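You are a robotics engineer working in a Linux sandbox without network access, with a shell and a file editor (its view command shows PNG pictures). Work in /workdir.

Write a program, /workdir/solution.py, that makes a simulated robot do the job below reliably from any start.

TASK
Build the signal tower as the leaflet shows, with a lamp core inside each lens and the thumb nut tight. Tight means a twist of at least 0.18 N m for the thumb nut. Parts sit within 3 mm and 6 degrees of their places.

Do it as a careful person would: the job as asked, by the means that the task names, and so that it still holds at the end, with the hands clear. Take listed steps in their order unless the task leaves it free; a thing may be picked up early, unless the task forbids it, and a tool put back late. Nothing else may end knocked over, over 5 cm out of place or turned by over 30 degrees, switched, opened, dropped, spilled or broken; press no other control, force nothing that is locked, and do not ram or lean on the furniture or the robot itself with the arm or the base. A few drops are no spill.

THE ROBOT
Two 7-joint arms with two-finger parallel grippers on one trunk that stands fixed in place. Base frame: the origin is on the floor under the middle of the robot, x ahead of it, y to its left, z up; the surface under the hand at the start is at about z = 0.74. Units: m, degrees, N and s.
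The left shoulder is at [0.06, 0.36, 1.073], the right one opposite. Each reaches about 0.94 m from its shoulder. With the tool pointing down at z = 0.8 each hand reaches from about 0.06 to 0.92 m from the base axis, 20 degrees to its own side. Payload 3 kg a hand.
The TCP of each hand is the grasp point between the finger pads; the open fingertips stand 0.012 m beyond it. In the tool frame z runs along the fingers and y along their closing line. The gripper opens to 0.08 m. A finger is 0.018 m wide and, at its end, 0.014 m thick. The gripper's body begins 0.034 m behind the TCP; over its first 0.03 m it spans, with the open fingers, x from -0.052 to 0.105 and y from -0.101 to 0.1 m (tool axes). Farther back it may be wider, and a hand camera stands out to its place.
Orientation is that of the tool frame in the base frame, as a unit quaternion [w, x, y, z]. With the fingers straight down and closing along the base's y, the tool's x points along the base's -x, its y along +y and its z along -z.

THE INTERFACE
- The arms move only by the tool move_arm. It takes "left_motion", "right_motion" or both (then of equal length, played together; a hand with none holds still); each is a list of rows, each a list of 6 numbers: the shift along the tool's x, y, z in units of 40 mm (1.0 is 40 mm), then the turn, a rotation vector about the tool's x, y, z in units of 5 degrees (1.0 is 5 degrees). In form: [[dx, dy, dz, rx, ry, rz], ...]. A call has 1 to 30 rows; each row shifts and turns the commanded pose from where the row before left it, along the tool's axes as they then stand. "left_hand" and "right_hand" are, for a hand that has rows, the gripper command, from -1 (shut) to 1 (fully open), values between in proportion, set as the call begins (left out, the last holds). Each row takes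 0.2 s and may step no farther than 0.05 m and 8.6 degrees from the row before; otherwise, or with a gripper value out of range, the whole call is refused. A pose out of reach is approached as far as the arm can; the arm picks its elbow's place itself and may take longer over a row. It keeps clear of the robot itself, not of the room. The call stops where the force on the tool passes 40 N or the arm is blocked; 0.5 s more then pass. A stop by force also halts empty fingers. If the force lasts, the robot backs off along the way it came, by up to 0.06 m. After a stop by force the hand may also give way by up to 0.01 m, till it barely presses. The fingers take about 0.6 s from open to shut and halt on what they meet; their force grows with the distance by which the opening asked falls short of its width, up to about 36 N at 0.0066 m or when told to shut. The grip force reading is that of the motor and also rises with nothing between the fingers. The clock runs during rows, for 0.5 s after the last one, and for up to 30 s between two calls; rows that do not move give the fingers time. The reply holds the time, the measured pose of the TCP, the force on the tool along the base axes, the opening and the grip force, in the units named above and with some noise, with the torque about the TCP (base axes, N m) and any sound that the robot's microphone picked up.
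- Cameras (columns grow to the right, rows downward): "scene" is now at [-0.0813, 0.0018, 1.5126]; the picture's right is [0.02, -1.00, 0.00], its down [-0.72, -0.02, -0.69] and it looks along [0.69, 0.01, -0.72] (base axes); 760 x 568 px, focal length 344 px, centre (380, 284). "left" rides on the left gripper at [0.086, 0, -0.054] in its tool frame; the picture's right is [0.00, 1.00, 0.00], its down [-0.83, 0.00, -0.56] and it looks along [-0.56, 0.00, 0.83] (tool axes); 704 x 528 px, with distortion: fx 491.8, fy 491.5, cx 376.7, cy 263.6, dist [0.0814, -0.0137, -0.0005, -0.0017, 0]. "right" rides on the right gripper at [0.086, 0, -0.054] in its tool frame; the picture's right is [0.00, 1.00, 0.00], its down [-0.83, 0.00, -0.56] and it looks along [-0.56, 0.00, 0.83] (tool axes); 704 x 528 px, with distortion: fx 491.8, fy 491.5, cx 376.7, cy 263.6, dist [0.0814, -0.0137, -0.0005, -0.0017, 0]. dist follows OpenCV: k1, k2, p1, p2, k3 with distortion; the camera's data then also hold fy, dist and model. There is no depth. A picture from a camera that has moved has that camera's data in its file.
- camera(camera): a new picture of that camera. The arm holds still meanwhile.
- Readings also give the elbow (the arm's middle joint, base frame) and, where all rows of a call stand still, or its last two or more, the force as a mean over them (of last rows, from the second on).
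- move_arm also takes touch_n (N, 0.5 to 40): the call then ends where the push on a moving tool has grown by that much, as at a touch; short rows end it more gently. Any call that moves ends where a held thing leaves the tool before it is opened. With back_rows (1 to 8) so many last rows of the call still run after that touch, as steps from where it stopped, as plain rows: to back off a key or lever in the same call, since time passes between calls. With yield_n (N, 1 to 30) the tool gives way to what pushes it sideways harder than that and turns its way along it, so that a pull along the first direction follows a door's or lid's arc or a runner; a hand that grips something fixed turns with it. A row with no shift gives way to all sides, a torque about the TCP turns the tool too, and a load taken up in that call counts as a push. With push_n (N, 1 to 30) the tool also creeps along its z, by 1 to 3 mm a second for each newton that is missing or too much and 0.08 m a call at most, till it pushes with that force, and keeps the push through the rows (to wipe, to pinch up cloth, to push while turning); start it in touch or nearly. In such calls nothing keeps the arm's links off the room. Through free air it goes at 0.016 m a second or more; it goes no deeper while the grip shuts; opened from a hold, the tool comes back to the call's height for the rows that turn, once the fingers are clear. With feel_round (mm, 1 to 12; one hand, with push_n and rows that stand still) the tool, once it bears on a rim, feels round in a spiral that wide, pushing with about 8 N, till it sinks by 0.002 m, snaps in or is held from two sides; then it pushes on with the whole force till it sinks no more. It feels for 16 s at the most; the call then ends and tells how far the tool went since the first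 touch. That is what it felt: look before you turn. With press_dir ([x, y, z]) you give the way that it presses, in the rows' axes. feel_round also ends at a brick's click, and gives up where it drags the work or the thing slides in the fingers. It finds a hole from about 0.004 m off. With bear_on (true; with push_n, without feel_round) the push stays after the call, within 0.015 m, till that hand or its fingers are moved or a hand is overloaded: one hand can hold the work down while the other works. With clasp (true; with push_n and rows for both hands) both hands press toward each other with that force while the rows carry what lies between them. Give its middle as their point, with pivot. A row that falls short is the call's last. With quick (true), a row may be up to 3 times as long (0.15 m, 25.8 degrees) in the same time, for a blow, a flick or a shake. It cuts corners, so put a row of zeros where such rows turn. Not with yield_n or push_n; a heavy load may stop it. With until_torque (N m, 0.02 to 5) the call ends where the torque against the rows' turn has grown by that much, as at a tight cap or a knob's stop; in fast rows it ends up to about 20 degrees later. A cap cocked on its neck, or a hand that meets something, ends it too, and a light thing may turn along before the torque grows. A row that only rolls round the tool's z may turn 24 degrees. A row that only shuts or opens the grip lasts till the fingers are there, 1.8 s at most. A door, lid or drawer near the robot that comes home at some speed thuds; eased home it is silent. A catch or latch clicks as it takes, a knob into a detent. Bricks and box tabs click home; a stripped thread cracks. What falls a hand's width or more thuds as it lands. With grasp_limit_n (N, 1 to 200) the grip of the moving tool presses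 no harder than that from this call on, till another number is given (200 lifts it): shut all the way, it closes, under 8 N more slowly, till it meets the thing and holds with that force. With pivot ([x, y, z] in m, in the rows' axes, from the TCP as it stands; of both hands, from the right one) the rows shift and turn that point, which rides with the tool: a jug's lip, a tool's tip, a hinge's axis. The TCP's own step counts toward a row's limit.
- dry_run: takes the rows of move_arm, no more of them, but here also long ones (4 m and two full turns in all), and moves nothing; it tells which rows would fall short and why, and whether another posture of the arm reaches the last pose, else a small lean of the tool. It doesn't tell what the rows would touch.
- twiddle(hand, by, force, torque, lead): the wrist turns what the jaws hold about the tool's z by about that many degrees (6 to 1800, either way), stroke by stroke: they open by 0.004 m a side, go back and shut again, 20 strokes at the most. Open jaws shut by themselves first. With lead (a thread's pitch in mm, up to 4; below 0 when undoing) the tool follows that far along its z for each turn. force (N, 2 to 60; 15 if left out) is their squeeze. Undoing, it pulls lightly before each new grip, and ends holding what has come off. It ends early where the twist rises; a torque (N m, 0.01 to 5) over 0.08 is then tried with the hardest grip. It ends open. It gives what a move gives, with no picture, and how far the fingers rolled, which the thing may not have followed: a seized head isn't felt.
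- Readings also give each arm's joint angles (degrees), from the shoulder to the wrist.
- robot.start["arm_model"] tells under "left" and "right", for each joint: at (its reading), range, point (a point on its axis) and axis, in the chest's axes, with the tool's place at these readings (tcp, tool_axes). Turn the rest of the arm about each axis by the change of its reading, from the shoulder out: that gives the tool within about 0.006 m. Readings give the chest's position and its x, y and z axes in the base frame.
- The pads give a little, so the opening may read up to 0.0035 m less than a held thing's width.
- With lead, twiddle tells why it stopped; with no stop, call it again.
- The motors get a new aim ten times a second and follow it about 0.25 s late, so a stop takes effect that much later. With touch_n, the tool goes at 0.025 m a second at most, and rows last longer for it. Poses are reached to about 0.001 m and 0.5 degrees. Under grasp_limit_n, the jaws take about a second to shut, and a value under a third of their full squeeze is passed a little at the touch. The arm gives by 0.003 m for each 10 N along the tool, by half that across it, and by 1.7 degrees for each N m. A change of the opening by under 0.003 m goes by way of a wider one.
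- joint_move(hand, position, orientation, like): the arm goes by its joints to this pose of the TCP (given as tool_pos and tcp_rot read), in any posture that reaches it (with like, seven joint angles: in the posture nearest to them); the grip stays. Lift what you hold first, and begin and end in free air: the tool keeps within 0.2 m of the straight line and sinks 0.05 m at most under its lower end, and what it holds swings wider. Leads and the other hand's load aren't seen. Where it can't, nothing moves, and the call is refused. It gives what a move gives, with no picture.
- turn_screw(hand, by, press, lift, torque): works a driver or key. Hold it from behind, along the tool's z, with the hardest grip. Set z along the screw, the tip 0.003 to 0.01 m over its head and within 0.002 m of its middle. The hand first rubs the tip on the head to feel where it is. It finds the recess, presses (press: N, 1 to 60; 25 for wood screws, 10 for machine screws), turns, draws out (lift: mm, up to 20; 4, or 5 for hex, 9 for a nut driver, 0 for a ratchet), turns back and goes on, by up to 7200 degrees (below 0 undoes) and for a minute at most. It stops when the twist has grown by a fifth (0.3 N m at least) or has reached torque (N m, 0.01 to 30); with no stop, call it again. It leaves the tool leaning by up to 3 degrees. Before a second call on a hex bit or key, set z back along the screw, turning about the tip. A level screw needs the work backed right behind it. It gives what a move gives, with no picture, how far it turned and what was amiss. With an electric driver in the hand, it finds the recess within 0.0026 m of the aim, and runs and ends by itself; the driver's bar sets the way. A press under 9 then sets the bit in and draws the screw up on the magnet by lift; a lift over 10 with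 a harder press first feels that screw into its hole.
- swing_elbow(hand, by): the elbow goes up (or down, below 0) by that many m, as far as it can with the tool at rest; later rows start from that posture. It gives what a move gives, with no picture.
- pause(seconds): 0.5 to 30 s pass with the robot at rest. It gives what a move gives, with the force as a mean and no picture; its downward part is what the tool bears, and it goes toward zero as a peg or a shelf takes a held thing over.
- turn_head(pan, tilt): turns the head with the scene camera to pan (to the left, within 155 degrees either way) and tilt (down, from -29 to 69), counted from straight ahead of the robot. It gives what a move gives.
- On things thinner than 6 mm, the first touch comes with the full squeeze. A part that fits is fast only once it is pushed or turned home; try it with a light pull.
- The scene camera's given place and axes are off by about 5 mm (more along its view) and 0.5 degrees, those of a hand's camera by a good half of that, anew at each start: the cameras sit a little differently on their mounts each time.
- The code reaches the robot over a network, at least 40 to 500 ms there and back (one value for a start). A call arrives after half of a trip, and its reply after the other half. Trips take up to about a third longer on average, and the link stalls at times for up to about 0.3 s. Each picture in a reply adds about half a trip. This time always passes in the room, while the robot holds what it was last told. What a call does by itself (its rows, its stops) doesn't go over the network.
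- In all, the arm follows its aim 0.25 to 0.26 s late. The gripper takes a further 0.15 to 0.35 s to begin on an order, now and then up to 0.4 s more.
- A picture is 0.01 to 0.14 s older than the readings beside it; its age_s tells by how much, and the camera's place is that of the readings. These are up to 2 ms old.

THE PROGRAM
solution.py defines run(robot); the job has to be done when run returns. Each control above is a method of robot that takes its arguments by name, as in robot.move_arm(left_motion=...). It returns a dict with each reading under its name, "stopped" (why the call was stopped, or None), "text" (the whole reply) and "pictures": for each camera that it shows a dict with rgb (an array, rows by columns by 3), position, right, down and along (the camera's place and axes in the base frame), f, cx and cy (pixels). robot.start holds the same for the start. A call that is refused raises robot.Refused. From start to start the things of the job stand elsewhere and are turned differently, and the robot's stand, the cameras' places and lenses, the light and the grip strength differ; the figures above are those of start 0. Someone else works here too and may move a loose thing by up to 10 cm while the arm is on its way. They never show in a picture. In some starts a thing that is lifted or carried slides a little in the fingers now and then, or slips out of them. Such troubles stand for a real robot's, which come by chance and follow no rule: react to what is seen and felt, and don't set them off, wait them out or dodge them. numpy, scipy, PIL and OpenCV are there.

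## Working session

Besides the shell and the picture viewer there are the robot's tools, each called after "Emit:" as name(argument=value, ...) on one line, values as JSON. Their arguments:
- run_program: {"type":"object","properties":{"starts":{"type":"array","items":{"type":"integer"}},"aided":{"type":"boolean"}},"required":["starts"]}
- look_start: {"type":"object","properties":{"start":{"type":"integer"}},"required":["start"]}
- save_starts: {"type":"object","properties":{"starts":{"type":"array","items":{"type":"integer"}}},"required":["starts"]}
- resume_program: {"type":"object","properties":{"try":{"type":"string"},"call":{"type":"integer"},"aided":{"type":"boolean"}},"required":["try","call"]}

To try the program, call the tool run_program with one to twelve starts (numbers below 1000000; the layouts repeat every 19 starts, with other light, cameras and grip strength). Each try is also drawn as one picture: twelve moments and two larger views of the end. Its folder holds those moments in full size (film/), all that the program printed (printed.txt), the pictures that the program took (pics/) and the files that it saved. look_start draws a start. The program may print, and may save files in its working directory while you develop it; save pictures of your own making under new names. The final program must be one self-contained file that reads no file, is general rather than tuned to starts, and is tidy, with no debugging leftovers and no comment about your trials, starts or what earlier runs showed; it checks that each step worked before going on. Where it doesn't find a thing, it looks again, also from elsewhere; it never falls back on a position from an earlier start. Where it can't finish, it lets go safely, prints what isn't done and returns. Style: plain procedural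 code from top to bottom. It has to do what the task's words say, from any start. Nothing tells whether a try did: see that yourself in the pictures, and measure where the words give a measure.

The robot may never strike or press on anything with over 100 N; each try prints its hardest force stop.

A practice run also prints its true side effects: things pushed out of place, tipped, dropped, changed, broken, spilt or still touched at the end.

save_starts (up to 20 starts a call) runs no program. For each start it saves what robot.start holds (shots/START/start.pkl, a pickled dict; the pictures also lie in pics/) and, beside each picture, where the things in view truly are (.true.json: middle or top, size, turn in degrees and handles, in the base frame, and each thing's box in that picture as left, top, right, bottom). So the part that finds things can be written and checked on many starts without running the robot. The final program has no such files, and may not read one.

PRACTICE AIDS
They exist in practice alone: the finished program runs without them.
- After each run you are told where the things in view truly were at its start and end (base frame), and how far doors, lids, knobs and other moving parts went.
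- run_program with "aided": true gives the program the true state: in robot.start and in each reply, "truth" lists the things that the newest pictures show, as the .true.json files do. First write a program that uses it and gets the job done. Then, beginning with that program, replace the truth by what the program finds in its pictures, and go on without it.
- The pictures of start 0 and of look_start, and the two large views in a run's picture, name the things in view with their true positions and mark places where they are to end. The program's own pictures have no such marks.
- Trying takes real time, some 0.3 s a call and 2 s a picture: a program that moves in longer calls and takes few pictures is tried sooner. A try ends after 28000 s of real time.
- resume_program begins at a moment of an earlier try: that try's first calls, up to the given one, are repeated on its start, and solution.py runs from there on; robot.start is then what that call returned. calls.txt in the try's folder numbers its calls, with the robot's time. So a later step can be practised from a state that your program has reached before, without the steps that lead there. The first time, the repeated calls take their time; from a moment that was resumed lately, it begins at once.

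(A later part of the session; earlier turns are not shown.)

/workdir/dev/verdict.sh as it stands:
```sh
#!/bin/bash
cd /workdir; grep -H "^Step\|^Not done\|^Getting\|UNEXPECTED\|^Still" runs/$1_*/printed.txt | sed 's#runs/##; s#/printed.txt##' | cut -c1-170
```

Emit:
run_program(starts=[4001,4002,4003,4004,4005,4006,4007,4008,4009,4010,4011,4012])

```text
start 4001: the program ran to its end; ended at 1364 s after 450 calls; force stops 0; side effects: none; picture: runs/047_start4001/film.png
truly, at the start (base frame, m): lamp core middle [0.565, 0.259, 0.752], turned 161.0 degrees; green lens middle [0.78, 0.245, 0.755], turned 2.0 degrees; divider disc middle [0.664, -0.106, 0.747], turned 86.0 degrees; lamp core middle [0.792, 0.166, 0.752], turned 6.0 degrees; orange lens middle [0.785, 0.43, 0.755], turned -37.0 degrees; divider disc middle [0.657, 0.068, 0.747], turned 81.0 degrees; lamp core middle [0.744, 0.319, 0.752], turned 5.0 degrees; red lens middle [0.706, -0.016, 0.755], turned -162.0 degrees; buzzer middle [0.586, -0.025, 0.752], turned -145.0 degrees; top cover middle [0.668, 0.341, 0.747], turned 25.0 degrees; thumb nut middle [0.632, 0.271, 0.748], turned 43.0 degrees
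truly, at the end (base frame, m): green lens middle [0.698, 0.175, 0.79], turned -70.0 degrees; divider disc middle [0.698, 0.175, 0.809], turned 106.0 degrees; orange lens middle [0.698, 0.175, 0.828], turned -18.0 degrees; divider disc middle [0.698, 0.176, 0.847], turned 75.0 degrees; red lens middle [0.698, 0.176, 0.865], turned 156.0 degrees; buzzer middle [0.699, 0.176, 0.89], turned -170.0 degrees; top cover middle [0.698, 0.175, 0.909], turned -90.0 degrees; thumb nut middle [0.698, 0.175, 0.924], turned -136.0 degrees; grey t-shirt middle [0.565, -0.442, 0.75]; black lead middle [0.621, 0.594, 0.743]; white lead middle [0.621, 0.702, 0.743]; black plug middle [0.733, 0.567, 0.747], turned -90.0 degrees; black plug middle [0.733, 0.621, 0.747], turned -90.0 degrees
Step 9, buzzer: the buzzer is no longer where it was
The thumb nut bears a twist of 0.30 N m.
The signal tower is built and its nut is tight.

start 4002: the program ran to its end; ended at 1242 s after 402 calls; force stops 0; side effects: none; picture: runs/047_start4002/film.png
truly, at the start (base frame, m): lamp core middle [0.745, 0.19, 0.752], turned -47.0 degrees; green lens middle [0.711, -0.348, 0.755], turned -123.0 degrees; divider disc middle [0.741, -0.145, 0.747], turned 26.0 degrees; lamp core middle [0.742, -0.071, 0.752], turned -152.0 degrees; orange lens middle [0.536, 0.023, 0.755], turned 70.0 degrees; divider disc middle [0.535, -0.134, 0.747], turned 118.0 degrees; lamp core middle [0.6, -0.006, 0.752], turned -113.0 degrees; red lens middle [0.544, -0.34, 0.755], turned -130.0 degrees; buzzer middle [0.634, -0.269, 0.752], turned 96.0 degrees; top cover middle [0.673, 0.113, 0.747], turned -165.0 degrees; thumb nut middle [0.707, -0.221, 0.748], turned -160.0 degrees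; black plug middle [0.683, 0.267, 0.747], turned -90.0 degrees; black lead middle [0.571, 0.294, 0.743]; black plug middle [0.683, 0.321, 0.747], turned -90.0 degrees; white plug middle [0.683, 0.375, 0.747], turned -90.0 degrees; leaflet middle [0.869, -0.125, 0.883], turned -90.0 degrees
truly, at the end (base frame, m): lamp core middle [0.648, -0.125, 0.827], turned -139.0 degrees; green lens middle [0.648, -0.125, 0.79], turned -104.0 degrees; divider disc middle [0.648, -0.125, 0.846], turned 149.0 degrees; lamp core middle [0.648, -0.125, 0.865], turned -114.0 degrees; orange lens middle [0.648, -0.125, 0.828], turned 46.0 degrees; divider disc middle [0.648, -0.125, 0.809], turned 168.0 degrees; red lens middle [0.648, -0.124, 0.865], turned -167.0 degrees; buzzer middle [0.648, -0.124, 0.89], turned 44.0 degrees; top cover middle [0.649, -0.125, 0.909], turned 123.0 degrees; thumb nut middle [0.648, -0.125, 0.924], turned -67.0 degrees; white lead middle [0.571, 0.402, 0.743]; black lead middle [0.571, 0.294, 0.743]; grey t-shirt middle [0.515, -0.742, 0.75]; white plug middle [0.683, 0.375, 0.747], turned -90.0 degrees; white plug middle [0.683, 0.429, 0.747], turned -90.0 degrees; black plug middle [0.683, 0.321, 0.747], turned -90.0 degrees
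The thumb nut bears a twist of 0.27 N m.
The signal tower is built and its nut is tight.

start 4003: the program ran to its end; ended at 1310 s after 432 calls; force stops 0; side effects: none; picture: runs/047_start4003/film.png
truly, at the start (base frame, m): lamp core middle [0.584, 0.092, 0.752], turned 110.0 degrees; green lens middle [0.512, 0.123, 0.755], turned 82.0 degrees; divider disc middle [0.561, -0.001, 0.747], turned -144.0 degrees; lamp core middle [0.675, 0.277, 0.752], turned 115.0 degrees; orange lens middle [0.517, 0.402, 0.755], turned -74.0 degrees; divider disc middle [0.738, 0.161, 0.747], turned 118.0 degrees; lamp core middle [0.515, 0.198, 0.752], turned 60.0 degrees; red lens middle [0.516, 0.271, 0.755], turned -129.0 degrees; buzzer middle [0.69, -0.023, 0.752], turned -64.0 degrees; top cover middle [0.62, 0.2, 0.747], turned 118.0 degrees; thumb nut middle [0.697, -0.145, 0.748], turned 14.0 degrees
truly, at the end (base frame, m): green lens middle [0.648, 0.125, 0.79], turned -157.0 degrees; divider disc middle [0.648, 0.125, 0.846], turned 178.0 degrees; orange lens middle [0.649, 0.126, 0.828], turned -59.0 degrees; divider disc middle [0.648, 0.126, 0.809], turned 43.0 degrees; red lens middle [0.648, 0.125, 0.865], turned -172.0 degrees; buzzer middle [0.649, 0.126, 0.89], turned -140.0 degrees; top cover middle [0.649, 0.126, 0.909], turned 32.0 degrees; thumb nut middle [0.648, 0.125, 0.924], turned -157.0 degrees; grey t-shirt middle [0.515, -0.492, 0.75]; black lead middle [0.571, 0.544, 0.743]; white lead middle [0.571, 0.652, 0.743]; black plug middle [0.683, 0.517, 0.747], turned -90.0 degrees; black plug middle [0.683, 0.571, 0.747], turned -90.0 degrees; white plug middle [0.682, 0.625, 0.747], turned -90.0 degrees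; white plug middle [0.682, 0.679, 0.747], turned -90.0 degrees
Step 4, lamp core: it found no way there; nothing moved
The thumb nut bears a twist of 0.27 N m.
The signal tower is built and its nut is tight.

start 4004: the program ran to its end; ended at 1244 s after 483 calls; force stops 0; side effects: none; picture: runs/047_start4004/film.png
truly, at the start (base frame, m): lamp core middle [0.782, 0.43, 0.752], turned -12.0 degrees; green lens middle [0.691, 0.034, 0.755], turned 11.0 degrees; divider disc middle [0.641, 0.317, 0.747], turned -109.0 degrees; lamp core middle [0.76, 0.214, 0.752], turned -14.0 degrees; orange lens middle [0.562, 0.182, 0.755], turned -81.0 degrees; divider disc middle [0.75, 0.298, 0.747], turned 14.0 degrees; lamp core middle [0.605, 0.395, 0.752], turned 0.0 degrees; red lens middle [0.687, -0.192, 0.755], turned 79.0 degrees; buzzer middle [0.605, -0.114, 0.752], turned -159.0 degrees; top cover middle [0.615, 0.458, 0.747], turned -33.0 degrees; thumb nut middle [0.678, 0.206, 0.748], turned -174.0 degrees; black lead middle [0.621, 0.544, 0.743]
truly, at the end (base frame, m): green lens middle [0.698, 0.126, 0.79], turned 21.0 degrees; divider disc middle [0.698, 0.125, 0.846], turned -179.0 degrees; orange lens middle [0.698, 0.125, 0.828], turned 103.0 degrees; divider disc middle [0.698, 0.126, 0.809], turned 13.0 degrees; red lens middle [0.698, 0.125, 0.865], turned 80.0 degrees; buzzer middle [0.699, 0.125, 0.89], turned 157.0 degrees; top cover middle [0.699, 0.126, 0.909], turned -96.0 degrees; thumb nut middle [0.698, 0.125, 0.924], turned -53.0 degrees; grey t-shirt middle [0.565, -0.492, 0.75]; black lead middle [0.621, 0.544, 0.743]; white lead middle [0.621, 0.652, 0.743]; black plug middle [0.733, 0.517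, 0.747], turned -90.0 degrees; black plug middle [0.733, 0.571, 0.747], turned -90.0 degrees
Step 3, divider disc: the divider disc is no longer where it was
The thumb nut bears a twist of 0.27 N m.
The signal tower is built and its nut is tight.

start 4005: the program ran to its end; ended at 1497 s after 474 calls; force stops 0; side effects: none; picture: runs/047_start4005/film.png
truly, at the start (base frame, m): lamp core middle [0.504, 0.023, 0.752], turned -112.0 degrees; green lens middle [0.612, -0.169, 0.755], turned -78.0 degrees; divider disc middle [0.744, 0.137, 0.747], turned 146.0 degrees; lamp core middle [0.738, 0.07, 0.752], turned -20.0 degrees; orange lens middle [0.735, 0.239, 0.755], turned -75.0 degrees; divider disc middle [0.499, 0.173, 0.747], turned 103.0 degrees; lamp core middle [0.494, 0.314, 0.752], turned 141.0 degrees; red lens middle [0.705, -0.222, 0.755], turned -147.0 degrees; buzzer middle [0.506, -0.247, 0.752], turned 86.0 degrees; top cover middle [0.575, 0.258, 0.747], turned 65.0 degrees; thumb nut middle [0.716, -0.015, 0.748], turned -172.0 degrees; black lead middle [0.571, 0.494, 0.743]; black plug middle [0.683, 0.467, 0.747], turned -90.0 degrees; black plug middle [0.683, 0.521, 0.747], turned -90.0 degrees
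truly, at the end (base frame, m): green lens middle [0.648, 0.075, 0.79], turned -67.0 degrees; divider disc middle [0.648, 0.074, 0.846], turned 37.0 degrees; orange lens middle [0.648, 0.075, 0.828], turned 22.0 degrees; divider disc middle [0.648, 0.075, 0.809], turned 90.0 degrees; red lens middle [0.648, 0.074, 0.865], turned -24.0 degrees; buzzer middle [0.647, 0.075, 0.89], turned 35.0 degrees; top cover middle [0.648, 0.075, 0.909], turned -36.0 degrees; thumb nut middle [0.648, 0.075, 0.924], turned 94.0 degrees; grey t-shirt middle [0.515, -0.542, 0.75]; black lead middle [0.571, 0.494, 0.743]; white lead middle [0.571, 0.602, 0.743]; black plug middle [0.683, 0.521, 0.747], turned -90.0 degrees; black plug middle [0.683, 0.467, 0.747], turned -90.0 degrees; white plug middle [0.683, 0.575, 0.747], turned -90.0 degrees; white plug middle [0.683, 0.629, 0.747], turned -90.0 degrees; red plug middle [0.683, 0.685, 0.747], turned -90.0 degrees
Step 4, lamp core: the lamp core is no longer where it was
Step 6, divider disc: the divider disc slipped out of the fingers
The thumb nut bears a twist of 0.24 N m.
The signal tower is built and its nut is tight.

start 4006: the program ran to its end; ended at 1234 s after 437 calls; force stops 0; side effects: none; picture: runs/047_start4006/film.png
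truly, at the start (base frame, m): lamp core middle [0.73, 0.176, 0.752], turned 137.0 degrees; green lens middle [0.532, -0.075, 0.755], turned 82.0 degrees; divider disc middle [0.53, 0.102, 0.747], turned -154.0 degrees; lamp core middle [0.539, 0.194, 0.752], turned 7.0 degrees; orange lens middle [0.687, 0.257, 0.755], turned 74.0 degrees; divider disc middle [0.639, 0.167, 0.747], turned 108.0 degrees; lamp core middle [0.521, 0.016, 0.752], turned -95.0 degrees; red lens middle [0.616, -0.03, 0.755], turned -17.0 degrees; buzzer middle [0.503, -0.219, 0.752], turned 101.0 degrees; top cover middle [0.577, 0.32, 0.747], turned -110.0 degrees; thumb nut middle [0.697, -0.055, 0.748], turned -145.0 degrees
truly, at the end (base frame, m): green lens middle [0.649, 0.075, 0.79], turned -29.0 degrees; divider disc middle [0.648, 0.075, 0.809], turned 176.0 degrees; orange lens middle [0.648, 0.075, 0.828], turned -166.0 degrees; divider disc middle [0.648, 0.075, 0.847], turned 93.0 degrees; red lens middle [0.648, 0.075, 0.865], turned -47.0 degrees; buzzer middle [0.649, 0.075, 0.89], turned 118.0 degrees; top cover middle [0.648, 0.076, 0.909], turned 157.0 degrees; thumb nut middle [0.648, 0.075, 0.924], turned 10.0 degrees; grey t-shirt middle [0.515, -0.542, 0.75]; black lead middle [0.571, 0.494, 0.743]; white lead middle [0.571, 0.602, 0.743]; black plug middle [0.683, 0.521, 0.747], turned -90.0 degrees; black plug middle [0.683, 0.467, 0.747], turned -90.0 degrees; white plug middle [0.682, 0.575, 0.747], turned -90.0 degrees; white plug middle [0.682, 0.629, 0.747], turned -90.0 degrees; red plug middle [0.682, 0.685, 0.747], turned -90.0 degrees
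The thumb nut bears a twist of 0.24 N m.
The signal tower is built and its nut is tight.

start 4007: the program ran to its end; ended at 1502 s after 524 calls; force stops 0; side effects: none; picture: runs/047_start4007/film.png
truly, at the start (base frame, m): lamp core middle [0.627, 0.286, 0.752], turned 15.0 degrees; green lens middle [0.736, -0.117, 0.755], turned -172.0 degrees; divider disc middle [0.724, 0.152, 0.747], turned -11.0 degrees; lamp core middle [0.707, 0.448, 0.752], turned -104.0 degrees; orange lens middle [0.621, 0.36, 0.755], turned 179.0 degrees; divider disc middle [0.537, 0.303, 0.747], turned -162.0 degrees; lamp core middle [0.521, 0.489, 0.752], turned 5.0 degrees; red lens middle [0.518, 0.054, 0.755], turned -142.0 degrees; buzzer middle [0.524, -0.141, 0.752], turned -9.0 degrees; top cover middle [0.569, 0.216, 0.747], turned -122.0 degrees; thumb nut middle [0.727, -0.003, 0.748], turned 90.0 degrees; black lead middle [0.571, 0.544, 0.743]; black plug middle [0.683, 0.517, 0.747], turned -90.0 degrees; black plug middle [0.683, 0.571, 0.747], turned -90.0 degrees
truly, at the end (base frame, m): green lens middle [0.648, 0.125, 0.79], turned -172.0 degrees; divider disc middle [0.648, 0.125, 0.809], turned -95.0 degrees; orange lens middle [0.648, 0.125, 0.828], turned 179.0 degrees; divider disc middle [0.648, 0.125, 0.847], turned 134.0 degrees; lamp core middle [0.647, 0.125, 0.865], turned -150.0 degrees; red lens middle [0.648, 0.126, 0.865], turned 40.0 degrees; buzzer middle [0.649, 0.125, 0.89], turned 41.0 degrees; top cover middle [0.649, 0.126, 0.909], turned 177.0 degrees; thumb nut middle [0.648, 0.125, 0.924], turned 21.0 degrees; grey t-shirt middle [0.515, -0.492, 0.75]; black lead middle [0.571, 0.544, 0.743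]; white lead middle [0.571, 0.652, 0.743]; black plug middle [0.683, 0.517, 0.747], turned -90.0 degrees; black plug middle [0.683, 0.571, 0.747], turned -90.0 degrees; white plug middle [0.682, 0.625, 0.747], turned -90.0 degrees; white plug middle [0.682, 0.679, 0.747], turned -90.0 degrees
Step 4, lamp core: the lamp core slipped out of the fingers
The thumb nut bears a twist of 0.23 N m.
The signal tower is built and its nut is tight.

start 4008: the program ran to its end; ended at 1341 s after 449 calls; force stops 0; side effects: none; picture: runs/047_start4008/film.png
truly, at the start (base frame, m): lamp core middle [0.744, 0.465, 0.752], turned -2.0 degrees; green lens middle [0.716, 0.04, 0.755], turned 132.0 degrees; divider disc middle [0.535, -0.065, 0.747], turned -82.0 degrees; lamp core middle [0.681, 0.321, 0.752], turned -170.0 degrees; orange lens middle [0.676, 0.225, 0.755], turned -167.0 degrees; divider disc middle [0.801, 0.329, 0.747], turned 124.0 degrees; lamp core middle [0.503, 0.115, 0.752], turned 153.0 degrees; red lens middle [0.512, 0.052, 0.755], turned -180.0 degrees; buzzer middle [0.654, -0.078, 0.752], turned 134.0 degrees; top cover middle [0.571, 0.245, 0.747], turned 97.0 degrees; thumb nut middle [0.729, -0.173, 0.748], turned 148.0 degrees; leaflet middle [0.849, 0.022, 0.883], turned -89.0 degrees
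truly, at the end (base frame, m): green lens middle [0.647, 0.125, 0.79], turned -119.0 degrees; divider disc middle [0.647, 0.125, 0.846], turned -83.0 degrees; orange lens middle [0.648, 0.125, 0.828], turned 122.0 degrees; divider disc middle [0.648, 0.125, 0.809], turned 102.0 degrees; red lens middle [0.647, 0.125, 0.865], turned -14.0 degrees; buzzer middle [0.647, 0.125, 0.89], turned 90.0 degrees; top cover middle [0.647, 0.125, 0.909], turned 9.0 degrees; thumb nut middle [0.648, 0.125, 0.924], turned 46.0 degrees; grey t-shirt middle [0.515, -0.492, 0.75]; black lead middle [0.571, 0.544, 0.743]; white lead middle [0.571, 0.652, 0.743]; black plug middle [0.683, 0.517, 0.747], turned -90.0 degrees; black plug middle [0.683, 0.571, 0.747], turned -90.0 degrees; white plug middle [0.683, 0.625, 0.747], turned -90.0 degrees; white plug middle [0.683, 0.679, 0.747], turned -90.0 degrees
Step 5, orange lens: the orange lens slipped out of the fingers
The thumb nut bears a twist of 0.26 N m.
The signal tower is built and its nut is tight.

start 4009: the program ran to its end; ended at 1224 s after 471 calls; force stops 0; side effects: none; picture: runs/047_start4009/film.png
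truly, at the start (base frame, m): lamp core middle [0.744, -0.081, 0.752], turned -97.0 degrees; green lens middle [0.742, -0.179, 0.755], turned -166.0 degrees; divider disc middle [0.516, -0.022, 0.747], turned 69.0 degrees; lamp core middle [0.683, 0.151, 0.752], turned -84.0 degrees; orange lens middle [0.6, 0.247, 0.755], turned 71.0 degrees; divider disc middle [0.608, 0.356, 0.747], turned 28.0 degrees; lamp core middle [0.7, -0.115, 0.752], turned 169.0 degrees; red lens middle [0.563, 0.131, 0.755], turned -158.0 degrees; buzzer middle [0.567, -0.239, 0.752], turned -88.0 degrees; top cover middle [0.742, 0.351, 0.747], turned -153.0 degrees; thumb nut middle [0.749, 0.004, 0.748], turned 0.0 degrees; leaflet middle [0.869, 0.075, 0.883], turned -90.0 degrees; black plug middle [0.683, 0.467, 0.747], turned -90.0 degrees; black lead middle [0.571, 0.494, 0.743]
truly, at the end (base frame, m): green lens middle [0.648, 0.075, 0.79], turned -107.0 degrees; divider disc middle [0.647, 0.075, 0.809], turned 96.0 degrees; orange lens middle [0.647, 0.075, 0.828], turned 179.0 degrees; divider disc middle [0.648, 0.075, 0.847], turned -44.0 degrees; red lens middle [0.647, 0.075, 0.865], turned -58.0 degrees; buzzer middle [0.647, 0.076, 0.89], turned -112.0 degrees; top cover middle [0.648, 0.075, 0.909], turned 173.0 degrees; thumb nut middle [0.648, 0.075, 0.924], turned -63.0 degrees; black lead middle [0.571, 0.494, 0.743]; grey t-shirt middle [0.515, -0.542, 0.75]; white lead middle [0.571, 0.602, 0.743]; black plug middle [0.683, 0.521, 0.747], turned -90.0 degrees; black plug middle [0.683, 0.467, 0.747], turned -90.0 degrees; white plug middle [0.682, 0.575, 0.747], turned -90.0 degrees; white plug middle [0.682, 0.629, 0.747], turned -90.0 degrees; red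 plug middle [0.682, 0.685, 0.747], turned -90.0 degrees
The thumb nut bears a twist of 0.24 N m.
The signal tower is built and its nut is tight.

start 4010: the program ran to its end; ended at 1299 s after 443 calls; force stops 0; side effects: none; picture: runs/047_start4010/film.png
truly, at the start (base frame, m): lamp core middle [0.707, 0.389, 0.752], turned -54.0 degrees; green lens middle [0.832, -0.103, 0.755], turned -32.0 degrees; divider disc middle [0.625, 0.009, 0.747], turned 104.0 degrees; lamp core middle [0.807, 0.384, 0.752], turned -34.0 degrees; orange lens middle [0.616, 0.09, 0.755], turned -23.0 degrees; divider disc middle [0.638, 0.311, 0.747], turned 70.0 degrees; lamp core middle [0.718, 0.048, 0.752], turned -137.0 degrees; red lens middle [0.826, 0.021, 0.755], turned 104.0 degrees; buzzer middle [0.711, -0.05, 0.752], turned 51.0 degrees; top cover middle [0.813, 0.215, 0.747], turned 21.0 degrees; thumb nut middle [0.828, 0.279, 0.748], turned -66.0 degrees
truly, at the end (base frame, m): green lens middle [0.748, 0.126, 0.79], turned -112.0 degrees; divider disc middle [0.748, 0.125, 0.809], turned 127.0 degrees; orange lens middle [0.748, 0.125, 0.828], turned -23.0 degrees; divider disc middle [0.747, 0.126, 0.847], turned 24.0 degrees; red lens middle [0.748, 0.126, 0.865], turned -7.0 degrees; buzzer middle [0.749, 0.126, 0.89], turned 26.0 degrees; top cover middle [0.749, 0.125, 0.909], turned -104.0 degrees; thumb nut middle [0.748, 0.125, 0.924], turned 91.0 degrees; grey t-shirt middle [0.615, -0.492, 0.75]; black lead middle [0.671, 0.544, 0.743]; white lead middle [0.671, 0.652, 0.743]
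The thumb nut bears a twist of 0.25 N m.
The signal tower is built and its nut is tight.

start 4011: the program ran to its end; ended at 1443 s after 482 calls; force stops 0; side effects: none; picture: runs/047_start4011/film.png
truly, at the start (base frame, m): lamp core middle [0.523, 0.021, 0.752], turned 130.0 degrees; green lens middle [0.735, -0.26, 0.755], turned -19.0 degrees; divider disc middle [0.543, -0.256, 0.747], turned -81.0 degrees; lamp core middle [0.57, -0.19, 0.752], turned -31.0 degrees; orange lens middle [0.601, 0.274, 0.755], turned 5.0 degrees; divider disc middle [0.725, 0.194, 0.747], turned 40.0 degrees; lamp core middle [0.738, 0.028, 0.752], turned 44.0 degrees; red lens middle [0.724, -0.175, 0.755], turned 25.0 degrees; buzzer middle [0.664, 0.09, 0.752], turned 164.0 degrees; top cover middle [0.577, -0.091, 0.747], turned -74.0 degrees; thumb nut middle [0.588, -0.35, 0.748], turned -95.0 degrees; black lead middle [0.571, 0.394, 0.743]
truly, at the end (base frame, m): green lens middle [0.648, -0.026, 0.79], turned -158.0 degrees; divider disc middle [0.648, -0.025, 0.809], turned -39.0 degrees; orange lens middle [0.648, -0.025, 0.828], turned 175.0 degrees; divider disc middle [0.648, -0.024, 0.847], turned 40.0 degrees; red lens middle [0.648, -0.024, 0.865], turned -117.0 degrees; buzzer middle [0.648, -0.024, 0.89], turned 106.0 degrees; top cover middle [0.648, -0.025, 0.909], turned -101.0 degrees; thumb nut middle [0.648, -0.025, 0.924], turned 94.0 degrees; black lead middle [0.571, 0.394, 0.743]; white lead middle [0.571, 0.502, 0.743]; grey t-shirt middle [0.515, -0.642, 0.75]; black plug middle [0.683, 0.421, 0.747], turned -90.0 degrees; white plug middle [0.683, 0.475, 0.747], turned -90.0 degrees; black plug middle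 [0.683, 0.367, 0.747], turned -90.0 degrees; white plug middle [0.683, 0.529, 0.747], turned -90.0 degrees; red plug middle [0.683, 0.585, 0.747], turned -90.0 degrees
Step 3, divider disc: the divider disc is no longer where it was
The thumb nut bears a twist of 0.27 N m.
The signal tower is built and its nut is tight.

start 4012: the program ran to its end; ended at 1351 s after 505 calls; force stops 0; side effects: none; picture: runs/047_start4012/film.png
truly, at the start (base frame, m): lamp core middle [0.595, 0.18, 0.752], turned -57.0 degrees; green lens middle [0.598, 0.024, 0.755], turned 51.0 degrees; divider disc middle [0.578, -0.168, 0.747], turned -134.0 degrees; lamp core middle [0.869, 0.352, 0.752], turned 123.0 degrees; orange lens middle [0.729, 0.316, 0.755], turned -94.0 degrees; divider disc middle [0.662, 0.399, 0.747], turned 19.0 degrees; lamp core middle [0.735, 0.25, 0.752], turned 166.0 degrees; red lens middle [0.772, 0.167, 0.755], turned 111.0 degrees; buzzer middle [0.693, -0.112, 0.752], turned 142.0 degrees; top cover middle [0.663, 0.225, 0.747], turned 40.0 degrees; thumb nut middle [0.587, -0.069, 0.748], turned -69.0 degrees; black lead middle [0.621, 0.494, 0.743]
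truly, at the end (base frame, m): green lens middle [0.699, 0.075, 0.79], turned 50.0 degrees; divider disc middle [0.698, 0.076, 0.809], turned -33.0 degrees; orange lens middle [0.698, 0.076, 0.828], turned -114.0 degrees; divider disc middle [0.698, 0.076, 0.847], turned -38.0 degrees; red lens middle [0.698, 0.076, 0.865], turned 39.0 degrees; buzzer middle [0.698, 0.075, 0.89], turned 107.0 degrees; top cover middle [0.698, 0.076, 0.909], turned -16.0 degrees; thumb nut middle [0.698, 0.075, 0.924], turned 156.0 degrees; grey t-shirt middle [0.565, -0.542, 0.75]; black lead middle [0.621, 0.494, 0.743]; white lead middle [0.621, 0.602, 0.743]; black plug middle [0.733, 0.521, 0.747], turned -90.0 degrees; black plug middle [0.733, 0.467, 0.747], turned -90.0 degrees; white plug middle [0.732, 0.575, 0.747], turned -90.0 degrees
Step 6, divider disc: the divider disc is no longer where it was
The thumb nut bears a twist of 0.26 N m.
The signal tower is built and its nut is tight.
```

```bash
cd /workdir && md5sum solution.py runs/047_start4007/solution.py && ls runs/047_start4007/film && python - <<'EOF'
import cv2,glob,numpy as np
ims=[]
for d in sorted(glob.glob('runs/047_*')):
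    f=sorted(glob.glob(d+'/film/*.png'))[-1]
    im=cv2.imread(f); h,w=im.shape[:2]
    im=cv2.resize(im,(480,int(480*h/w))); cv2.putText(im,d[-4:],(5,18),0,0.6,(0,255,255),2); ims.append(im)
cv2.imwrite('/tmp/ends047.png',np.vstack([np.hstack(ims[i:i+4]) for i in range(0,12,4)]))
EOF
grep -n -i "refus" runs/047_start4003/calls.txt | head; dev/verdict.sh 047
```

```text
d874d088ff586e1d11da6bdc2d58e30f  solution.py
d874d088ff586e1d11da6bdc2d58e30f  runs/047_start4007/solution.py
00_0s.png
01_43s.png
02_91s.png
03_140s.png
04_208s.png
05_291s.png
06_462s.png
07_700s.png
08_957s.png
09_1125s.png
10_1321s.png
11_1502s.png
047_start4001:Step 9, buzzer: the buzzer is no longer where it was
047_start4003:Step 4, lamp core: it found no way there; nothing moved
047_start4004:Step 3, divider disc: the divider disc is no longer where it was
047_start4005:Step 4, lamp core: the lamp core is no longer where it was
047_start4005:Step 6, divider disc: the divider disc slipped out of the fingers
047_start4007:Step 4, lamp core: the lamp core slipped out of the fingers
047_start4008:Step 5, orange lens: the orange lens slipped out of the fingers
047_start4011:Step 3, divider disc: the divider disc is no longer where it was
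047_start4012:Step 6, divider disc: the divider disc is no longer where it was
```

View /tmp/ends047.png

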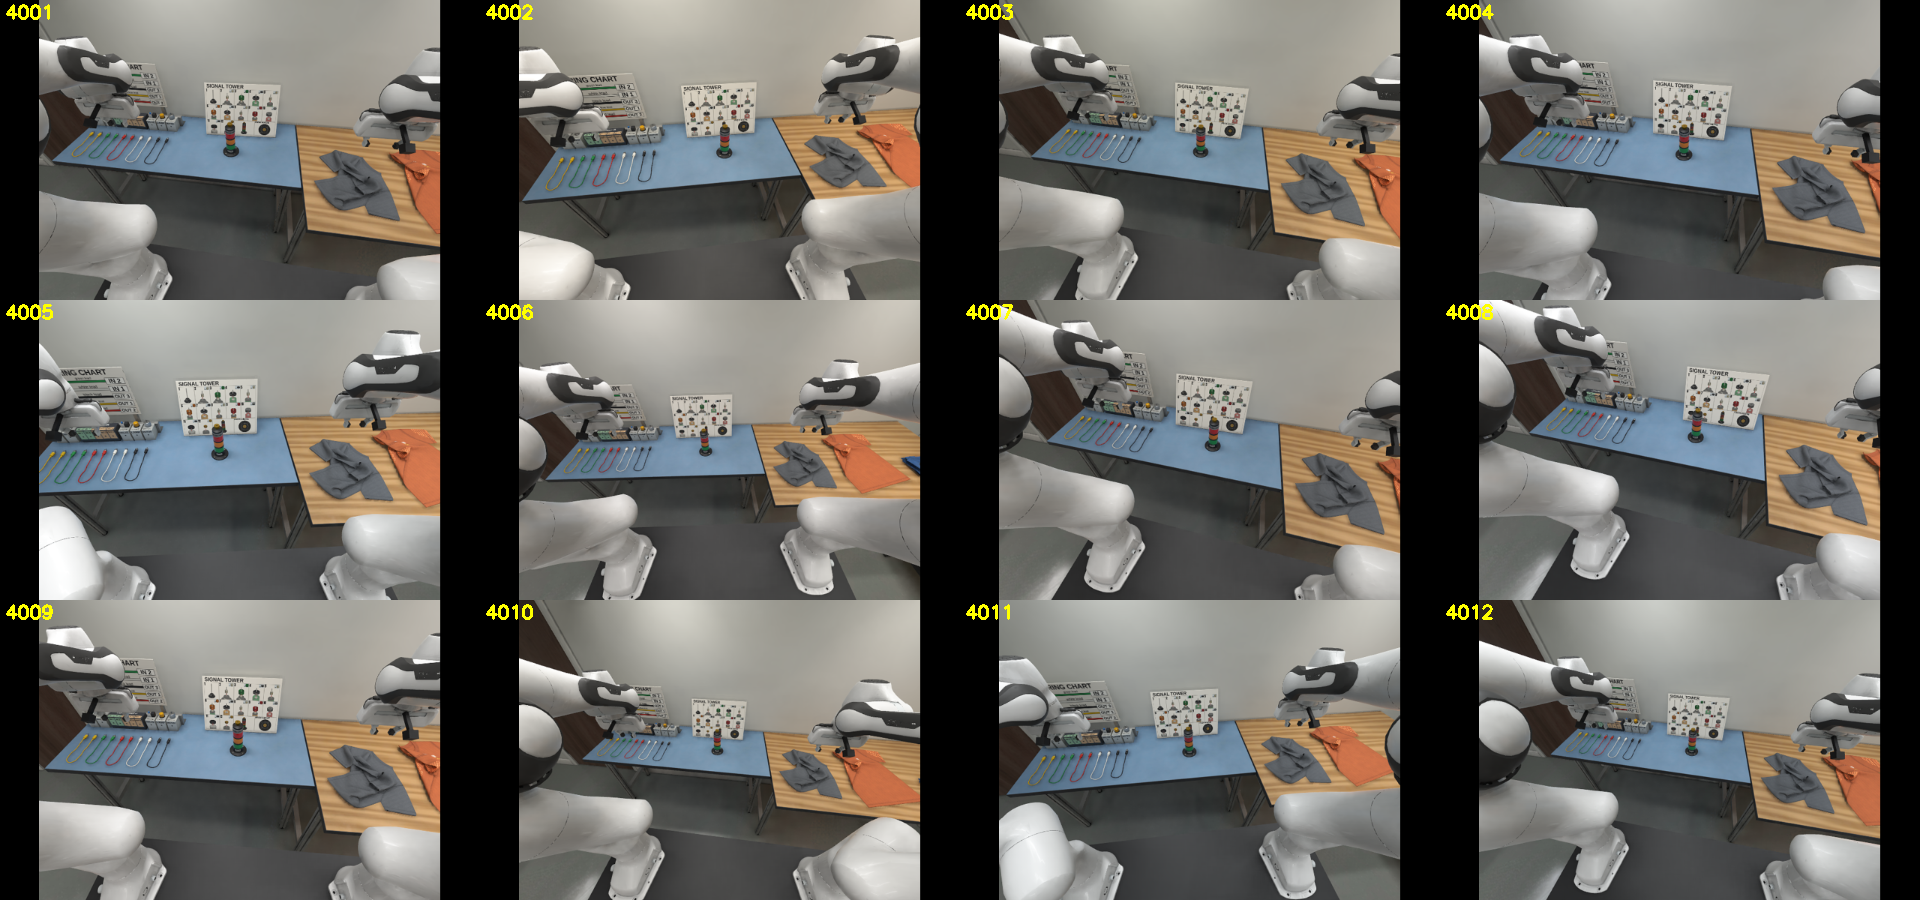

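View /workdir/runs/047_start4007/film.png

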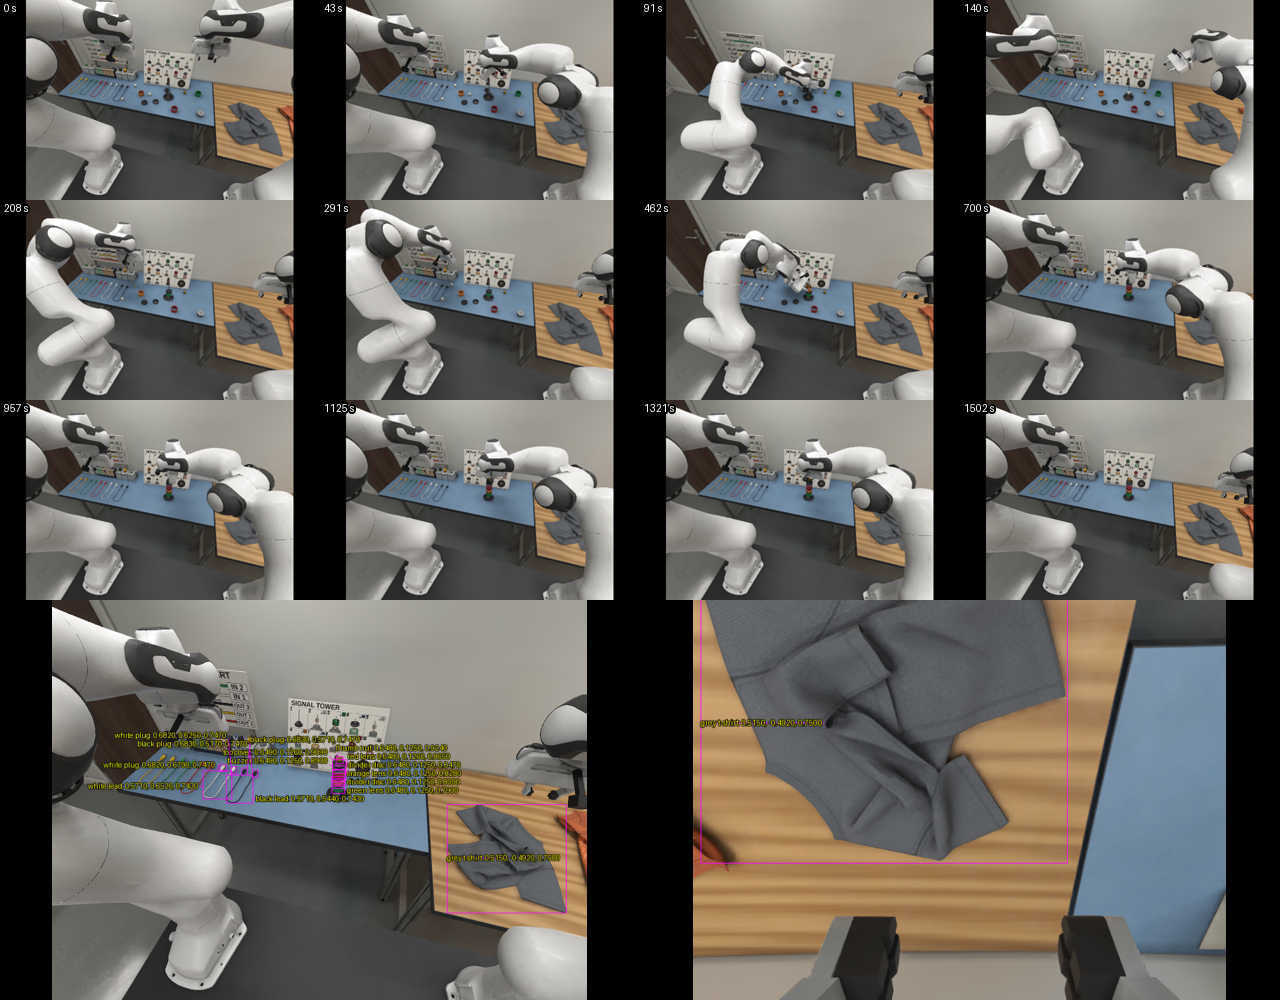

